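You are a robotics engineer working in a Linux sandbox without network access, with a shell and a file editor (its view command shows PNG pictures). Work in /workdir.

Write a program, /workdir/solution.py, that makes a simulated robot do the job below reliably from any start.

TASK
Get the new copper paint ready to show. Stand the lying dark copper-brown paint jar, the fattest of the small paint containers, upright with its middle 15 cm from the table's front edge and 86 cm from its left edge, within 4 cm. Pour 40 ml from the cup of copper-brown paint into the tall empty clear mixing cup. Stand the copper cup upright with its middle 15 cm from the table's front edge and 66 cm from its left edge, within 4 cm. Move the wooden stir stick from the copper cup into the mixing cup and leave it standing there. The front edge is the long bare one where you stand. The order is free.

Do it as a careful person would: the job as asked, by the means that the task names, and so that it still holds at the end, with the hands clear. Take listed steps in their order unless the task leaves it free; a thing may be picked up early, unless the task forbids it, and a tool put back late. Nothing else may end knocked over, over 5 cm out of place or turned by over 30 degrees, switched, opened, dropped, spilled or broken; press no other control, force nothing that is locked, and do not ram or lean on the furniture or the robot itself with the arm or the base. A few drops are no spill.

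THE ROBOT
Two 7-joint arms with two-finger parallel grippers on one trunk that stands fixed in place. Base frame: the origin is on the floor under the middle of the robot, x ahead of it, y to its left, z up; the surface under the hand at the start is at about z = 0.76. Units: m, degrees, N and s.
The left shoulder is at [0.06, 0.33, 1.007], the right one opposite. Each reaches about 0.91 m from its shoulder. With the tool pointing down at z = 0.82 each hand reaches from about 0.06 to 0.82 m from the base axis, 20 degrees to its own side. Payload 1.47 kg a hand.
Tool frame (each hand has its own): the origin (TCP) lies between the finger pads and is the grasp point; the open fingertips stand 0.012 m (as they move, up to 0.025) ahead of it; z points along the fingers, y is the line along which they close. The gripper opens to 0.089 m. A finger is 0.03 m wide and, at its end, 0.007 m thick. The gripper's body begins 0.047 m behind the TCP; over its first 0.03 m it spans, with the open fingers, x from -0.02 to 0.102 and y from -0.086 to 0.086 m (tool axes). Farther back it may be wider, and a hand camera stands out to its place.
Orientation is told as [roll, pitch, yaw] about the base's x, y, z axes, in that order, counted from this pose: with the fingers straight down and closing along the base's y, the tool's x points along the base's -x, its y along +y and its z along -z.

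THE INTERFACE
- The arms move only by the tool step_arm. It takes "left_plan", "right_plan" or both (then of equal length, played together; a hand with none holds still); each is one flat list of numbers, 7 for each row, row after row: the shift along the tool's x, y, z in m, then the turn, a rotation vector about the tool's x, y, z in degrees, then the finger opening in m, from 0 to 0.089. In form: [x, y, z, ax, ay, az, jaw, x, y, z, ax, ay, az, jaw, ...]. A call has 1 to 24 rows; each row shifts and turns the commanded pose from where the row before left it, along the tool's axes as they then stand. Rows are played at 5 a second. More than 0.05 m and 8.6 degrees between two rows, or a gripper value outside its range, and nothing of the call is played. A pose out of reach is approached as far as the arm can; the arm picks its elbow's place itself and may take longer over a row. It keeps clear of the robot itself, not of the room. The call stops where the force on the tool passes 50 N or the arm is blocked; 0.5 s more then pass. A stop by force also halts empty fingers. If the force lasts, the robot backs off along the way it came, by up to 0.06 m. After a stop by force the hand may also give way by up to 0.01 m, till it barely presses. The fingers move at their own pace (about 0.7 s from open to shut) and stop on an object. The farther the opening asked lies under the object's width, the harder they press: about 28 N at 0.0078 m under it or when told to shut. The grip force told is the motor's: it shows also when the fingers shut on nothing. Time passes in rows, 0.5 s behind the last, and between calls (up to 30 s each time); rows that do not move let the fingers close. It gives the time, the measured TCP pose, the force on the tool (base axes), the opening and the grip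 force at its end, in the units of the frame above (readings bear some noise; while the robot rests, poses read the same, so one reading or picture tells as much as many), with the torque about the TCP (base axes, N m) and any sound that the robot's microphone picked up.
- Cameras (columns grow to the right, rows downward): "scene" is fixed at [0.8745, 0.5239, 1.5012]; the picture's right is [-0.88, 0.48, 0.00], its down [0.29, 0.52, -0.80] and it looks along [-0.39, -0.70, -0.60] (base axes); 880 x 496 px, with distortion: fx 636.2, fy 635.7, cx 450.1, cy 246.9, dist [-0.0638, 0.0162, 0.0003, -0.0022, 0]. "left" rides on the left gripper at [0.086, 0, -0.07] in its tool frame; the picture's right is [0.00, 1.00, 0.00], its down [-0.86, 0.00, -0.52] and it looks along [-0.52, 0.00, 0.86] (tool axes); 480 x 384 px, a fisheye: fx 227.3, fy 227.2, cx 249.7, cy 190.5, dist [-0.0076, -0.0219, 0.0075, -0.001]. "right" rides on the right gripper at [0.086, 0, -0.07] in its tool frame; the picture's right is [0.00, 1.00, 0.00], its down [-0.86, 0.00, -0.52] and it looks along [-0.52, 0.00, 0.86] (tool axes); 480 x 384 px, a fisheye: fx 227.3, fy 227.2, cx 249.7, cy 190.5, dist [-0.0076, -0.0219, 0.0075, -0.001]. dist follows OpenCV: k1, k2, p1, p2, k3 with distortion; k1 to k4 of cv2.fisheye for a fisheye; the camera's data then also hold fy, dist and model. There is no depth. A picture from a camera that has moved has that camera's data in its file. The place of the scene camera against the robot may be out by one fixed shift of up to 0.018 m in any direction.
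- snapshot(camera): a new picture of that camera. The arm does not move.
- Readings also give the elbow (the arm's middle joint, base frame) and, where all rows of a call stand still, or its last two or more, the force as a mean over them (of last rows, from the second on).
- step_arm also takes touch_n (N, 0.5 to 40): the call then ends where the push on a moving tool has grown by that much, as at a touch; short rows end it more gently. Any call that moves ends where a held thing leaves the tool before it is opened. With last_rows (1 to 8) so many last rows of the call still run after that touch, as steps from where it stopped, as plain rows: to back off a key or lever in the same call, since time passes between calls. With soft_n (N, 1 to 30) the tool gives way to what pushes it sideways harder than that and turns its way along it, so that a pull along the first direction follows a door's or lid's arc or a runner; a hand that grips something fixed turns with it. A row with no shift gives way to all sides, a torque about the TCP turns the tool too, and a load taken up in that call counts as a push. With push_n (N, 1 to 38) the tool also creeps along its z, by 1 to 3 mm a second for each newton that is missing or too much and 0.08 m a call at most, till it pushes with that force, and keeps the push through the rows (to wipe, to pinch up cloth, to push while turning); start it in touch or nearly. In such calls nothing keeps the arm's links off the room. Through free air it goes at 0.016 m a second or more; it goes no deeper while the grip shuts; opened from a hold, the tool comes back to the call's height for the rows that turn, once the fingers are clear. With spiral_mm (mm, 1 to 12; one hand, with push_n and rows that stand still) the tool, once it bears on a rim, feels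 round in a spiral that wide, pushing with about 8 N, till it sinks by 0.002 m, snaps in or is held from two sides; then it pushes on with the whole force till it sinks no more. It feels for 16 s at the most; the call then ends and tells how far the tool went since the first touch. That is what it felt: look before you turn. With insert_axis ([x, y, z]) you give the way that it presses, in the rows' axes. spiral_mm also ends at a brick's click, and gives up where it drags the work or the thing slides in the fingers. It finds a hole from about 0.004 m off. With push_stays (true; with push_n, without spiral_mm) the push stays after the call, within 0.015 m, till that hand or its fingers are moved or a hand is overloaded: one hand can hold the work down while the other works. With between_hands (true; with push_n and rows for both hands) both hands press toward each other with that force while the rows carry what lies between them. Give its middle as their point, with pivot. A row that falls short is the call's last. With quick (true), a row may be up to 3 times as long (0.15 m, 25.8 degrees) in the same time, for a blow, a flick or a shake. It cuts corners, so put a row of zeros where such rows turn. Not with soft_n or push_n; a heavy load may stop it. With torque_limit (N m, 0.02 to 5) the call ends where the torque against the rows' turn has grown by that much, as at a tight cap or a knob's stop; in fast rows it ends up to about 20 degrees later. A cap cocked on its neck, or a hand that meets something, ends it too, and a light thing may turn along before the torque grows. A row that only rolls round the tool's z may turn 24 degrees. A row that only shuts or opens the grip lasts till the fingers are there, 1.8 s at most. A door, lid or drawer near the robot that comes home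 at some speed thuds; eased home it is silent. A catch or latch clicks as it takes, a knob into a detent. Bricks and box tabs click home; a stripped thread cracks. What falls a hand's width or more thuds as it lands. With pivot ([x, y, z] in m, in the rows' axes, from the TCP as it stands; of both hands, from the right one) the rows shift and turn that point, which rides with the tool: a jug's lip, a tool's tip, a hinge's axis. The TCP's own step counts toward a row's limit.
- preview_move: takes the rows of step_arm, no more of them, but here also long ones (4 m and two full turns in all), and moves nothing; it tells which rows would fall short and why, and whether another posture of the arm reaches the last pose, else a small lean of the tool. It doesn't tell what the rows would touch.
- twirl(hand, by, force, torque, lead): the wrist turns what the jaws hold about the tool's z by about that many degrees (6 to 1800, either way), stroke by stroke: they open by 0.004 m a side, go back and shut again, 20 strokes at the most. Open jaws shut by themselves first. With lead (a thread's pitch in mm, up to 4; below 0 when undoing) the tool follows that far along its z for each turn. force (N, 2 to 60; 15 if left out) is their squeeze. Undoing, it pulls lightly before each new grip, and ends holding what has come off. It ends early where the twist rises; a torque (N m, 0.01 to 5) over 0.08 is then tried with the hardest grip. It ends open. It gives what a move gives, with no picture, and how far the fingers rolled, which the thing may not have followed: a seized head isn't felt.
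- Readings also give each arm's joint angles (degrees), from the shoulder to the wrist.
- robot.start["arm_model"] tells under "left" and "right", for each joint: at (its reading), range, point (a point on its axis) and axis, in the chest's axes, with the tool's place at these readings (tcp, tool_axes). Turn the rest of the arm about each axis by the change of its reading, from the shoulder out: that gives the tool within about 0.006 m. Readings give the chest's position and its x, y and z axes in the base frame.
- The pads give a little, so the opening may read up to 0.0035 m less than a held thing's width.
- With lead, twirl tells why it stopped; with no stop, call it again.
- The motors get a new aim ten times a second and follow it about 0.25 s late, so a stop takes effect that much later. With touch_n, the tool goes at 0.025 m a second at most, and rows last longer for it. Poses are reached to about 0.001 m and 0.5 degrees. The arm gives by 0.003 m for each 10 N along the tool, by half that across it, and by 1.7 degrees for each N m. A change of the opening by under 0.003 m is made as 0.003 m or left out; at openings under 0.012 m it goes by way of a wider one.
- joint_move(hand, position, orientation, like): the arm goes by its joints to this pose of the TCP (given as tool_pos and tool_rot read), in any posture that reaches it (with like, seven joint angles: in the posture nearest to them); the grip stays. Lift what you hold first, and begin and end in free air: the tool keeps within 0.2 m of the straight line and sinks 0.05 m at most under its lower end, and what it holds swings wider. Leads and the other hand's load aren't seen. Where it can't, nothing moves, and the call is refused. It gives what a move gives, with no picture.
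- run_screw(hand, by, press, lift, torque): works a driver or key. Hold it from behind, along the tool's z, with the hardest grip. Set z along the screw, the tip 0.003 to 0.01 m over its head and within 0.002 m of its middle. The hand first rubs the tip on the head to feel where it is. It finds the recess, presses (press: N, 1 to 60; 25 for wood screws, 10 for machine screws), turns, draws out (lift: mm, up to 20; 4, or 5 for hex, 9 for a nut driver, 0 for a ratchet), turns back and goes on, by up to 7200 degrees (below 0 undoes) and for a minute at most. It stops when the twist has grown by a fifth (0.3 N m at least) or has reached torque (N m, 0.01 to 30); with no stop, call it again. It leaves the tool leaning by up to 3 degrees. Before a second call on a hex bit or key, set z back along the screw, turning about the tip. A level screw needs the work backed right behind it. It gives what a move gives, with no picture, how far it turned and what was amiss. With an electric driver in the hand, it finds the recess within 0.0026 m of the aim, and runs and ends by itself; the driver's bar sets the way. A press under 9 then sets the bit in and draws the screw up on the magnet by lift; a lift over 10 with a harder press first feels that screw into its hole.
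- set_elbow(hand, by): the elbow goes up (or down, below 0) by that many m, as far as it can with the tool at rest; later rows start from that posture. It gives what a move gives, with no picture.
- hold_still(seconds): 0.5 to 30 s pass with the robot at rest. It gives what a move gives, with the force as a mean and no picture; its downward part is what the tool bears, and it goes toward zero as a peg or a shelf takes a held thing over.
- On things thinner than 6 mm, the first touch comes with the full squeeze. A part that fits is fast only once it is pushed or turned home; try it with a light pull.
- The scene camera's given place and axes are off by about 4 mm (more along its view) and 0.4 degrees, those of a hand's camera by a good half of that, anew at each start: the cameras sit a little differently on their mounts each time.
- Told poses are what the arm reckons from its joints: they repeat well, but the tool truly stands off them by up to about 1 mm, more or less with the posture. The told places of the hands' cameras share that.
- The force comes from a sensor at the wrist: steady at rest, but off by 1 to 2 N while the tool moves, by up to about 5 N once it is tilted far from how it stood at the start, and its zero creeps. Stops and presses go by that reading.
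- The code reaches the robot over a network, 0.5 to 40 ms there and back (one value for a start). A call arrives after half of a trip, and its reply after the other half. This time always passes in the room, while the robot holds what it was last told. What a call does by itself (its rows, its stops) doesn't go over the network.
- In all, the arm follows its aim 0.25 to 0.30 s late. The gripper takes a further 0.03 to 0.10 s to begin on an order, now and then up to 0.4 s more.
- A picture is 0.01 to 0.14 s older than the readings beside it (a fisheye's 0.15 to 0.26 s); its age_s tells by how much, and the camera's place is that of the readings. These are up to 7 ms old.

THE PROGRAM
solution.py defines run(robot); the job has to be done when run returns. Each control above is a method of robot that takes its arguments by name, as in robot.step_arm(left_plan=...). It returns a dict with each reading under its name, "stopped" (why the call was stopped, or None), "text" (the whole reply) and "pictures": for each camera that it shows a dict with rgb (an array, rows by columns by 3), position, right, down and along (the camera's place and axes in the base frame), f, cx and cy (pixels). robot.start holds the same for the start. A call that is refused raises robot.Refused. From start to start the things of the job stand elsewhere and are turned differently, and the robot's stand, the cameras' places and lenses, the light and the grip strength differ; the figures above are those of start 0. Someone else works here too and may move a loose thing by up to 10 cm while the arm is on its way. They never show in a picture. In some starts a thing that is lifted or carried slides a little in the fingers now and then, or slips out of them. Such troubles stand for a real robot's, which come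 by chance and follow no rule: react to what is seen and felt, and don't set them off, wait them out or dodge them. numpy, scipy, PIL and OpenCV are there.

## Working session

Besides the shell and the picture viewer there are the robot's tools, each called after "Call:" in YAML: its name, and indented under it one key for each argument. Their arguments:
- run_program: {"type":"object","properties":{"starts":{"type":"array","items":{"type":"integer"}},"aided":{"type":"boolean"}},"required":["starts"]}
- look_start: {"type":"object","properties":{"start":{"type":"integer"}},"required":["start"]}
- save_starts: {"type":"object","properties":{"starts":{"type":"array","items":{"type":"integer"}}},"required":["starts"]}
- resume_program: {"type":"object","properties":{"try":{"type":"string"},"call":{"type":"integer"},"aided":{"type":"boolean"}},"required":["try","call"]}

Start 0 reads:
time: 0.0
left_tool_pos: [0.3752, 0.113, 1.1542]
left_tool_rot: [0.0, 0.0, 0.0]
left_force: [0.0, 0.0, 0.0]
left_moment: [0.0, 0.0, 0.0]
left_grip_width: 0.0889
left_finger_force: 0.1
left_joint angles: [49.7, -16.5, -12.1, 102.6, -3.4, 93.5, -142.1]
left_elbow: [0.0459, 0.3631, 1.303]
right_tool_pos: [0.3513, -0.1731, 1.1884]
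right_tool_rot: [0.0, 0.0, 0.0]
right_force: [0.0, 0.0, 0.0]
right_moment: [0.0, 0.0, 0.0]
right_grip_width: 0.0889
right_finger_force: 0.0
right_joint angles: [70.3, -27.9, -27.4, 102.4, -12.7, 102.4, -137.2]
right_elbow: [0.0499, -0.428, 1.2881]
chest position: [0.0, -0.0, 1.0069]
chest axes: [[1.0, -0.0002, 0.0], [0.0002, 1.0, 0.0], [0.0, 0.0, 1.0]]
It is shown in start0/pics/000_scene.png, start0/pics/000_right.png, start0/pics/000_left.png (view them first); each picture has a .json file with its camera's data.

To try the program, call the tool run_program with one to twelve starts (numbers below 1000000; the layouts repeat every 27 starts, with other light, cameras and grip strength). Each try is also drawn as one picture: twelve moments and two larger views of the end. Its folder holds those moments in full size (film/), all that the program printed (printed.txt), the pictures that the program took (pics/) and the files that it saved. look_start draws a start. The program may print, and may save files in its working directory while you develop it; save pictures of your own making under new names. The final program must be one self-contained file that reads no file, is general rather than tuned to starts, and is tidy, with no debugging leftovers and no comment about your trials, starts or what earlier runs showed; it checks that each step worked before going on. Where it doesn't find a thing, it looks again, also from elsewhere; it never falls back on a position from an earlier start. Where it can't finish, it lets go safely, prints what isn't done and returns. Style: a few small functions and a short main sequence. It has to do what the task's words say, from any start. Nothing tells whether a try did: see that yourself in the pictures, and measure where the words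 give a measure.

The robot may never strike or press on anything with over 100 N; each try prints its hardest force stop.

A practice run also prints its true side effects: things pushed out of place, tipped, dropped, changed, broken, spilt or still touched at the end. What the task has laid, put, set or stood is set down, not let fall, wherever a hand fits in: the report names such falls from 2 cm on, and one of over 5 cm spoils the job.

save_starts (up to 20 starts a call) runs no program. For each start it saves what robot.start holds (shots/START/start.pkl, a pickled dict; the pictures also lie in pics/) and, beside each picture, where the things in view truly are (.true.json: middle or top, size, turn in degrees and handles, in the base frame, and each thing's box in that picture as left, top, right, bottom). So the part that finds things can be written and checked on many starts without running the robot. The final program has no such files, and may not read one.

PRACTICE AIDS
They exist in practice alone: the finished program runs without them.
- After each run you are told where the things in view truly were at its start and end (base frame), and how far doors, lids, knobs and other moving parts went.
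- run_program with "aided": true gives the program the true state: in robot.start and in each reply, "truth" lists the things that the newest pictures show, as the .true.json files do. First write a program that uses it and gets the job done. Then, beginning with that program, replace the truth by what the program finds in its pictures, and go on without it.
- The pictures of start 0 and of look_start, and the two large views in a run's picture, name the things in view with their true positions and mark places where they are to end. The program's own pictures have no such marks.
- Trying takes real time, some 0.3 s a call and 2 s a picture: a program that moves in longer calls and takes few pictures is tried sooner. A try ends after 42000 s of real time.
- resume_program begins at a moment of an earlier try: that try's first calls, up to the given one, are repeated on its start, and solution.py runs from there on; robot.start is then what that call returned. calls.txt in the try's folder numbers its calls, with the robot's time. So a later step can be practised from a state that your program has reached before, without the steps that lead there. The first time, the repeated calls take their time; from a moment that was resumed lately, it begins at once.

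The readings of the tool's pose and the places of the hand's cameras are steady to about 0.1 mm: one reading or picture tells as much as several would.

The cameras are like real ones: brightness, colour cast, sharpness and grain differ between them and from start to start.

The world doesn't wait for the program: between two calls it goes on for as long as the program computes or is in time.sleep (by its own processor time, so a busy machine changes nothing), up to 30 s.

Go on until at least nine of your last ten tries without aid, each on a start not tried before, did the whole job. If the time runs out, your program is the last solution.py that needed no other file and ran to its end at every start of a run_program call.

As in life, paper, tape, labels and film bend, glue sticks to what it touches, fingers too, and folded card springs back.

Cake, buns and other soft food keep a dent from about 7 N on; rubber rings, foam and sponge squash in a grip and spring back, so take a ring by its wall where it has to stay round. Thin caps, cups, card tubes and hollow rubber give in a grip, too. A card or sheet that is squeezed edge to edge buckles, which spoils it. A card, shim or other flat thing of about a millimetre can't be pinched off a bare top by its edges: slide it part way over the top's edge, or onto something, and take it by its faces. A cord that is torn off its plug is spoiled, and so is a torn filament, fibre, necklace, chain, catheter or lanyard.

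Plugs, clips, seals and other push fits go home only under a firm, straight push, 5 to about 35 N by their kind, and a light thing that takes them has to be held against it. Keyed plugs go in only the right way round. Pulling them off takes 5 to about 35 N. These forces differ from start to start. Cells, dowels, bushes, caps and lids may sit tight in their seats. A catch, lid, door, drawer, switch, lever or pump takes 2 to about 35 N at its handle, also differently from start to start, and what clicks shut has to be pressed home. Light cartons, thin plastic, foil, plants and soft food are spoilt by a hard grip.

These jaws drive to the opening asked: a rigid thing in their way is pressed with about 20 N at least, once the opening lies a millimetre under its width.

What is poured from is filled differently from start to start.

```bash
cd /workdir; ls -laR . | head -50; cat start0/pics/*.json; nproc; free -g; python3 -c "import cv2, numpy, scipy; print(cv2.__version__, numpy.__version__, scipy.__version__)"
```

```text
.:
total 16
drwxr-xr-x  4 agent agent 4096 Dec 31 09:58 .
drwxr-xr-x 22 root  root  4096 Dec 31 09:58 ..
drwxr-xr-x  2 agent agent 4096 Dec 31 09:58 pics
drwxr-xr-x  3 agent agent 4096 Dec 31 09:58 start0

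./pics:
total 8
drwxr-xr-x 2 agent agent 4096 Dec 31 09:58 .
drwxr-xr-x 4 agent agent 4096 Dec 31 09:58 ..

./start0:
total 12
drwxr-xr-x 3 agent agent 4096 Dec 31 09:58 .
drwxr-xr-x 4 agent agent 4096 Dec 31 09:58 ..
drwxr-xr-x 2 agent agent 4096 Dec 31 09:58 pics

./start0/pics:
total 1068
drwxr-xr-x 2 agent agent   4096 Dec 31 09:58 .
drwxr-xr-x 3 agent agent   4096 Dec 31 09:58 ..
-rw-r--r-- 1 agent agent    274 Jan  1  1970 000_left.json
-rw-r--r-- 1 agent agent 251316 Jan  1  1970 000_left.png
-rw-r--r-- 1 agent agent    275 Jan  1  1970 000_right.json
-rw-r--r-- 1 agent agent 263415 Jan  1  1970 000_right.png
-rw-r--r-- 1 agent agent    276 Jan  1  1970 000_scene.json
-rw-r--r-- 1 agent agent 549240 Jan  1  1970 000_scene.png
{"position": [0.2895, 0.1131, 1.2245], "right": [-0.0005, 1.0, -0.0006], "down": [0.8563, 0.0007, 0.5165], "along": [0.5165, -0.0003, -0.8563], "f": 227.3, "cx": 249.7, "cy": 190.5, "fy": 227.2, "dist": [-0.0076, -0.0219, 0.0075, -0.001], "model": "fisheye", "age_s": 0.198}{"position": [0.2656, -0.1734, 1.2594], "right": [-0.0004, 1.0, -0.0003], "down": [0.8563, 0.0005, 0.5166], "along": [0.5166, -0.0001, -0.8563], "f": 227.3, "cx": 249.7, "cy": 190.5, "fy": 227.2, "dist": [-0.0076, -0.0219, 0.0075, -0.001], "model": "fisheye", "age_s": 0.181}{"position": [0.8745, 0.5239, 1.5012], "right": [-0.877, 0.4805, 0.0], "down": [0.2859, 0.5219, -0.8036], "along": [-0.3861, -0.7048, -0.5951], "f": 636.2, "cx": 450.1, "cy": 246.9, "fy": 635.7, "dist": [-0.0638, 0.0162, 0.0003, -0.0022, 0], "model": "radial", "age_s": 0.022}2
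               total        used        free      shared  buff/cache   available
Mem:               3           0           3           0           0           3
Swap:              0           0           0
4.12.0 2.3.5 1.16.1
```

View /workdir/start0/pics/000_scene.png

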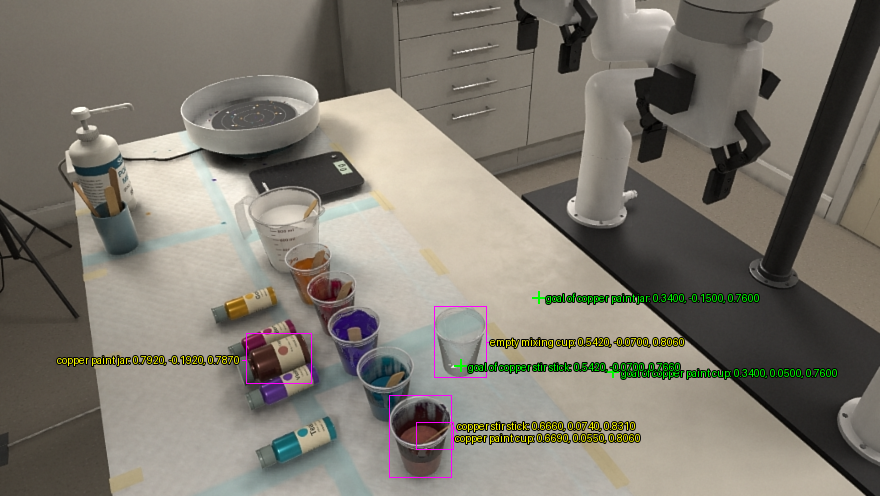

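View /workdir/start0/pics/000_right.png

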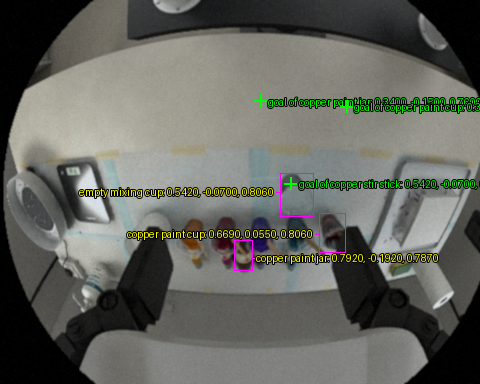

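View /workdir/start0/pics/000_left.png

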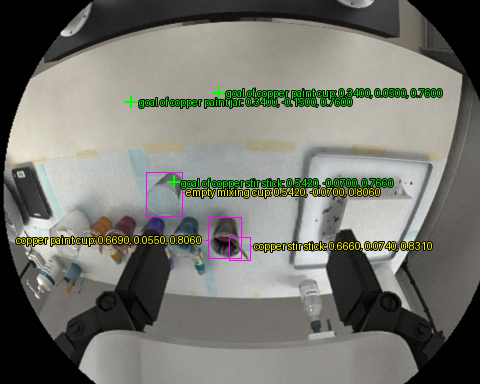

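Call:
save_starts:
  starts: [0,1,2,3,4,5,6,7,8,9,10,11,12,13,14,15,16,17,18,19]

```text
shots/0: start.pkl, pics/000_scene.true.json, pics/000_right.true.json, pics/000_left.true.json
shots/1: start.pkl, pics/000_scene.true.json, pics/000_right.true.json, pics/000_left.true.json
shots/2: start.pkl, pics/000_scene.true.json, pics/000_right.true.json, pics/000_left.true.json
shots/3: start.pkl, pics/000_scene.true.json, pics/000_right.true.json, pics/000_left.true.json
shots/4: start.pkl, pics/000_scene.true.json, pics/000_right.true.json, pics/000_left.true.json
shots/5: start.pkl, pics/000_scene.true.json, pics/000_right.true.json, pics/000_left.true.json
shots/6: start.pkl, pics/000_scene.true.json, pics/000_right.true.json, pics/000_left.true.json
shots/7: start.pkl, pics/000_scene.true.json, pics/000_right.true.json, pics/000_left.true.json
shots/8: start.pkl, pics/000_scene.true.json, pics/000_right.true.json, pics/000_left.true.json
shots/9: start.pkl, pics/000_scene.true.json, pics/000_right.true.json, pics/000_left.true.json
shots/10: start.pkl, pics/000_scene.true.json, pics/000_right.true.json, pics/000_left.true.json
shots/11: start.pkl, pics/000_scene.true.json, pics/000_right.true.json, pics/000_left.true.json
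shots/12: start.pkl, pics/000_scene.true.json, pics/000_right.true.json, pics/000_left.true.json
shots/13: start.pkl, pics/000_scene.true.json, pics/000_right.true.json, pics/000_left.true.json
shots/14: start.pkl, pics/000_scene.true.json, pics/000_right.true.json, pics/000_left.true.json
shots/15: start.pkl, pics/000_scene.true.json, pics/000_right.true.json, pics/000_left.true.json
shots/16: start.pkl, pics/000_scene.true.json, pics/000_right.true.json, pics/000_left.true.json
shots/17: start.pkl, pics/000_scene.true.json, pics/000_right.true.json, pics/000_left.true.json
shots/18: start.pkl, pics/000_scene.true.json, pics/000_right.true.json, pics/000_left.true.json
shots/19: start.pkl, pics/000_scene.true.json, pics/000_right.true.json, pics/000_left.true.json
```

Call:
look_start:
  start: 1

```text
time: 0.0
left_tool_pos: [0.419, 0.1966, 1.1043]
left_tool_rot: [0.0, 0.0, 0.0]
left_force: [0.0, 0.0, 0.0]
left_moment: [0.0, 0.0, 0.0]
left_grip_width: 0.0887
left_finger_force: 0.1
left_joint angles: [87.5, -32.4, -48.6, 111.5, -23.7, 91.2, -136.8]
left_elbow: [0.0939, 0.4592, 1.2731]
right_tool_pos: [0.3403, -0.6163, 1.1244]
right_tool_rot: [0.0, 0.0, 0.0]
right_force: [0.0, 0.0, 0.0]
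right_moment: [0.0, 0.0, 0.0]
right_grip_width: 0.0887
right_finger_force: 0.0
right_joint angles: [-37.7, -14.2, -6.6, 105.8, -1.6, 88.3, 135.9]
right_elbow: [0.04, -0.3219, 1.304]
chest position: [-0.0002, 0.0001, 1.0071]
chest axes: [[1.0, -0.0002, 0.0], [0.0002, 1.0, 0.0], [0.0, 0.0, 1.0]]
pictures: runs/002_start1/pics/000_scene.png, runs/002_start1/pics/000_right.png, runs/002_start1/pics/000_left.png
```

Call:
save_starts:
  starts: [20,21,22,23,24,25,26,27,28,29,30,31,32,33,34,35,36,37,38,39]

```text
shots/20: start.pkl, pics/000_scene.true.json, pics/000_right.true.json, pics/000_left.true.json
shots/21: start.pkl, pics/000_scene.true.json, pics/000_right.true.json, pics/000_left.true.json
shots/22: start.pkl, pics/000_scene.true.json, pics/000_right.true.json, pics/000_left.true.json
shots/23: start.pkl, pics/000_scene.true.json, pics/000_right.true.json, pics/000_left.true.json
shots/24: start.pkl, pics/000_scene.true.json, pics/000_right.true.json, pics/000_left.true.json
shots/25: start.pkl, pics/000_scene.true.json, pics/000_right.true.json, pics/000_left.true.json
shots/26: start.pkl, pics/000_scene.true.json, pics/000_right.true.json, pics/000_left.true.json
shots/27: start.pkl, pics/000_scene.true.json, pics/000_right.true.json, pics/000_left.true.json
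shots/28: start.pkl, pics/000_scene.true.json, pics/000_right.true.json, pics/000_left.true.json
shots/29: start.pkl, pics/000_scene.true.json, pics/000_right.true.json, pics/000_left.true.json
shots/30: start.pkl, pics/000_scene.true.json, pics/000_right.true.json, pics/000_left.true.json
shots/31: start.pkl, pics/000_scene.true.json, pics/000_right.true.json, pics/000_left.true.json
shots/32: start.pkl, pics/000_scene.true.json, pics/000_right.true.json, pics/000_left.true.json
shots/33: start.pkl, pics/000_scene.true.json, pics/000_right.true.json, pics/000_left.true.json
shots/34: start.pkl, pics/000_scene.true.json, pics/000_right.true.json, pics/000_left.true.json
shots/35: start.pkl, pics/000_scene.true.json, pics/000_right.true.json, pics/000_left.true.json
shots/36: start.pkl, pics/000_scene.true.json, pics/000_right.true.json, pics/000_left.true.json
shots/37: start.pkl, pics/000_scene.true.json, pics/000_right.true.json, pics/000_left.true.json
shots/38: start.pkl, pics/000_scene.true.json, pics/000_right.true.json, pics/000_left.true.json
shots/39: start.pkl, pics/000_scene.true.json, pics/000_right.true.json, pics/000_left.true.json
```

```bash
cd /workdir; ls shots/0 shots/0/pics; cat shots/0/pics/000_scene.true.json; echo; cat shots/0/pics/000_left.true.json; echo; python3 -c "
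import pickle,numpy as np
d=pickle.load(open('shots/0/start.pkl','rb'))
for k,v in d.items():
    if k=='pictures':
        for c,p in v.items(): print(c,{a:(b if a!='rgb' else b.shape) for a,b in p.items()})
    else: print(k,repr(v))
"
```

```text
shots/0:
pics
start.pkl

shots/0/pics:
000_left.json
000_left.png
000_left.true.json
000_right.json
000_right.png
000_right.true.json
000_scene.json
000_scene.png
000_scene.true.json
{"time_s": 0.0, "things": [{"name": "copper paint jar", "centre": [0.792, -0.192, 0.787], "size": [0.051, 0.05, 0.098], "yaw": -88.0, "tilt": 90, "foot_top_z": [0.762, 0.812], "box": [246, 333, 311, 383]}, {"name": "bare table front", "top": [0.317, -0.2, 0.76], "size": [1.7, 0.22], "yaw": -90.0}, {"name": "copper paint cup", "centre": [0.669, 0.055, 0.806], "size": [0.073, 0.073, 0.088], "yaw": -90.0, "tilt": 0, "foot_top_z": [0.762, 0.85], "box": [389, 395, 451, 477]}, {"name": "empty mixing cup", "centre": [0.542, -0.07, 0.806], "size": [0.073, 0.071, 0.088], "yaw": 97.0, "tilt": 0, "foot_top_z": [0.762, 0.85], "box": [434, 306, 486, 377]}, {"name": "copper stir stick", "centre": [0.666, 0.074, 0.831], "size": [0.018, 0.002, 0.15], "yaw": -169.0, "tilt": 30, "foot_top_z": [0.766, 0.896], "box": [417, 422, 453, 449]}, {"name": "cup pour", "top": [0.542, -0.07, 0.766], "size": [0.033, 0.033], "yaw": 97.0}]}
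{"time_s": 0.0, "things": [{"name": "copper paint jar", "centre": [0.792, -0.192, 0.787], "size": [0.051, 0.05, 0.098], "yaw": -88.0, "tilt": 90, "foot_top_z": [0.762, 0.812]}, {"name": "bare table front", "top": [0.317, -0.2, 0.76], "size": [1.7, 0.22], "yaw": -90.0}, {"name": "copper paint cup", "centre": [0.669, 0.055, 0.806], "size": [0.073, 0.073, 0.088], "yaw": -90.0, "tilt": 0, "foot_top_z": [0.762, 0.85], "box": [208, 217, 241, 258]}, {"name": "empty mixing cup", "centre": [0.542, -0.07, 0.806], "size": [0.073, 0.071, 0.088], "yaw": 97.0, "tilt": 0, "foot_top_z": [0.762, 0.85], "box": [146, 172, 182, 216]}, {"name": "copper stir stick", "centre": [0.666, 0.074, 0.831], "size": [0.018, 0.002, 0.15], "yaw": -169.0, "tilt": 30, "foot_top_z": [0.766, 0.896], "box": [229, 237, 250, 260]}, {"name": "cup pour", "top": [0.542, -0.07, 0.766], "size": [0.033, 0.033], "yaw": 97.0}]}
stopped None
text 'time: 0.0\nleft_tool_pos: [0.3752, 0.113, 1.1542]\nleft_tool_rot: [0.0, 0.0, 0.0]\nleft_force: [0.0, 0.0, 0.0]\nleft_moment: [0.0, 0.0, 0.0]\nleft_grip_width: 0.0889\nleft_finger_force: 0.1\nleft_joint angles: [49.7, -16.5, -12.1, 102.6, -3.4, 93.5, -142.1]\nleft_elbow: [0.0459, 0.3631, 1.303]\nright_tool_pos: [0.3513, -0.1731, 1.1884]\nright_tool_rot: [0.0, 0.0, 0.0]\nright_force: [0.0, 0.0, 0.0]\nright_moment: [0.0, 0.0, 0.0]\nright_grip_width: 0.0889\nright_finger_force: 0.0\nright_joint angles: [70.3, -27.9, -27.4, 102.4, -12.7, 102.4, -137.2]\nright_elbow: [0.0499, -0.428, 1.2881]\nchest position: [0.0, -0.0, 1.0069]\nchest axes: [[1.0, -0.0002, 0.0], [0.0002, 1.0, 0.0], [0.0, 0.0, 1.0]]'
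time 0.0
left_tool_pos [0.3752, 0.113, 1.1542]
left_tool_rot [0.0, 0.0, 0.0]
left_force [0.0, 0.0, 0.0]
left_moment [0.0, 0.0, 0.0]
left_grip_width 0.0889
left_finger_force 0.1
left_joint angles [49.7, -16.5, -12.1, 102.6, -3.4, 93.5, -142.1]
left_elbow [0.0459, 0.3631, 1.303]
right_tool_pos [0.3513, -0.1731, 1.1884]
right_tool_rot [0.0, 0.0, 0.0]
right_force [0.0, 0.0, 0.0]
right_moment [0.0, 0.0, 0.0]
right_grip_width 0.0889
right_finger_force 0.0
right_joint angles [70.3, -27.9, -27.4, 102.4, -12.7, 102.4, -137.2]
right_elbow [0.0499, -0.428, 1.2881]
chest position [0.0, -0.0, 1.0069]
chest axes [[1.0, -0.0002, 0.0], [0.0002, 1.0, 0.0], [0.0, 0.0, 1.0]]
scene {'position': array([0.8745, 0.5239, 1.5012]), 'right': array([-0.877 ,  0.4805,  0.    ]), 'down': array([ 0.2859,  0.5219, -0.8036]), 'along': array([-0.3861, -0.7048, -0.5951]), 'f': 636.2, 'cx': 450.1, 'cy': 246.9, 'fy': 635.7, 'dist': array([-0.0638,  0.0162,  0.0003, -0.0022,  0.    ]), 'model': 'radial', 'age_s': 0.022, 'rgb': (496, 880, 3)}
right {'position': array([ 0.2656, -0.1734,  1.2594]), 'right': array([-4.e-04,  1.e+00, -3.e-04]), 'down': array([8.563e-01, 5.000e-04, 5.166e-01]), 'along': array([ 5.166e-01, -1.000e-04, -8.563e-01]), 'f': 227.3, 'cx': 249.7, 'cy': 190.5, 'fy': 227.2, 'dist': array([-0.0076, -0.0219,  0.0075, -0.001 ]), 'model': 'fisheye', 'age_s': 0.181, 'rgb': (384, 480, 3)}
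left {'position': array([0.2895, 0.1131, 1.2245]), 'right': array([-5.e-04,  1.e+00, -6.e-04]), 'down': array([8.563e-01, 7.000e-04, 5.165e-01]), 'along': array([ 5.165e-01, -3.000e-04, -8.563e-01]), 'f': 227.3, 'cx': 249.7, 'cy': 190.5, 'fy': 227.2, 'dist': array([-0.0076, -0.0219,  0.0075, -0.001 ]), 'model': 'fisheye', 'age_s': 0.198, 'rgb': (384, 480, 3)}
arm_model {'left': {'at': [49.75, -16.51, -12.1, 102.62, -3.43, 93.52, -142.06], 'range': [[-175.0, 175.0], [-116.0, 118.0], [-175.0, 175.0], [-3.0, 181.0], [-175.0, 175.0], [-95.0, 178.0], [-175.0, 175.0]], 'point': [[0.06, 0.33, 0.0], [0.06, 0.33, 0.0], [0.0062, 0.3935, 0.2809], [0.0464, 0.3631, 0.2955], [0.3151, 0.1596, 0.3938], [0.3151, 0.1596, 0.3938], [0.3751, 0.1128, 0.2969]], 'axis': [[0.0, 0.0, -1.0], [0.7632, 0.6462, 0.0], [0.1836, -0.2169, -0.9588], [0.6164, 0.7852, -0.0595], [-0.7873, 0.6135, -0.0616], [0.6146, 0.7888, 0.0001], [-0.0003, 0.0, 1.0]], 'slides': [False, False, False, False, False, False, False], 'tcp': [0.3752, 0.1128, 0.1471], 'tool_axes': [[-1.0, -0.0003, -0.0003], [-0.0003, 1.0, 0.0], [0.0003, 0.0, -1.0]]}, 'right': {'at': [70.25, -27.89, -27.44, 102.42, -12.74, 102.4, -137.18], 'range': [[-175.0, 175.0], [-116.0, 118.0], [-175.0, 175.0], [-3.0, 181.0], [-175.0, 175.0], [-95.0, 178.0], [-175.0, 175.0]], 'point': [[0.06, -0.33, 0.0], [0.06, -0.33, 0.0], [0.0137, -0.459, 0.259], [0.0504, -0.4284, 0.2808], [0.2954, -0.2247, 0.4283], [0.2954, -0.2247, 0.4283], [0.3512, -0.173, 0.3313]], 'axis': [[0.0, 0.0, 1.0], [-0.9412, 0.3378, 0.0], [-0.158, -0.4403, 0.8839], [-0.6977, 0.6832, 0.2156], [0.7164, 0.6637, 0.2153], [-0.6796, 0.7336, 0.0002], [0.0003, 0.0005, -1.0]], 'slides': [False, False, False, False, False, False, False], 'tcp': [0.3513, -0.1729, 0.1815], 'tool_axes': [[-1.0, 0.0001, -0.0003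], [0.0001, 1.0, 0.0005], [0.0003, 0.0005, -1.0]]}}
```

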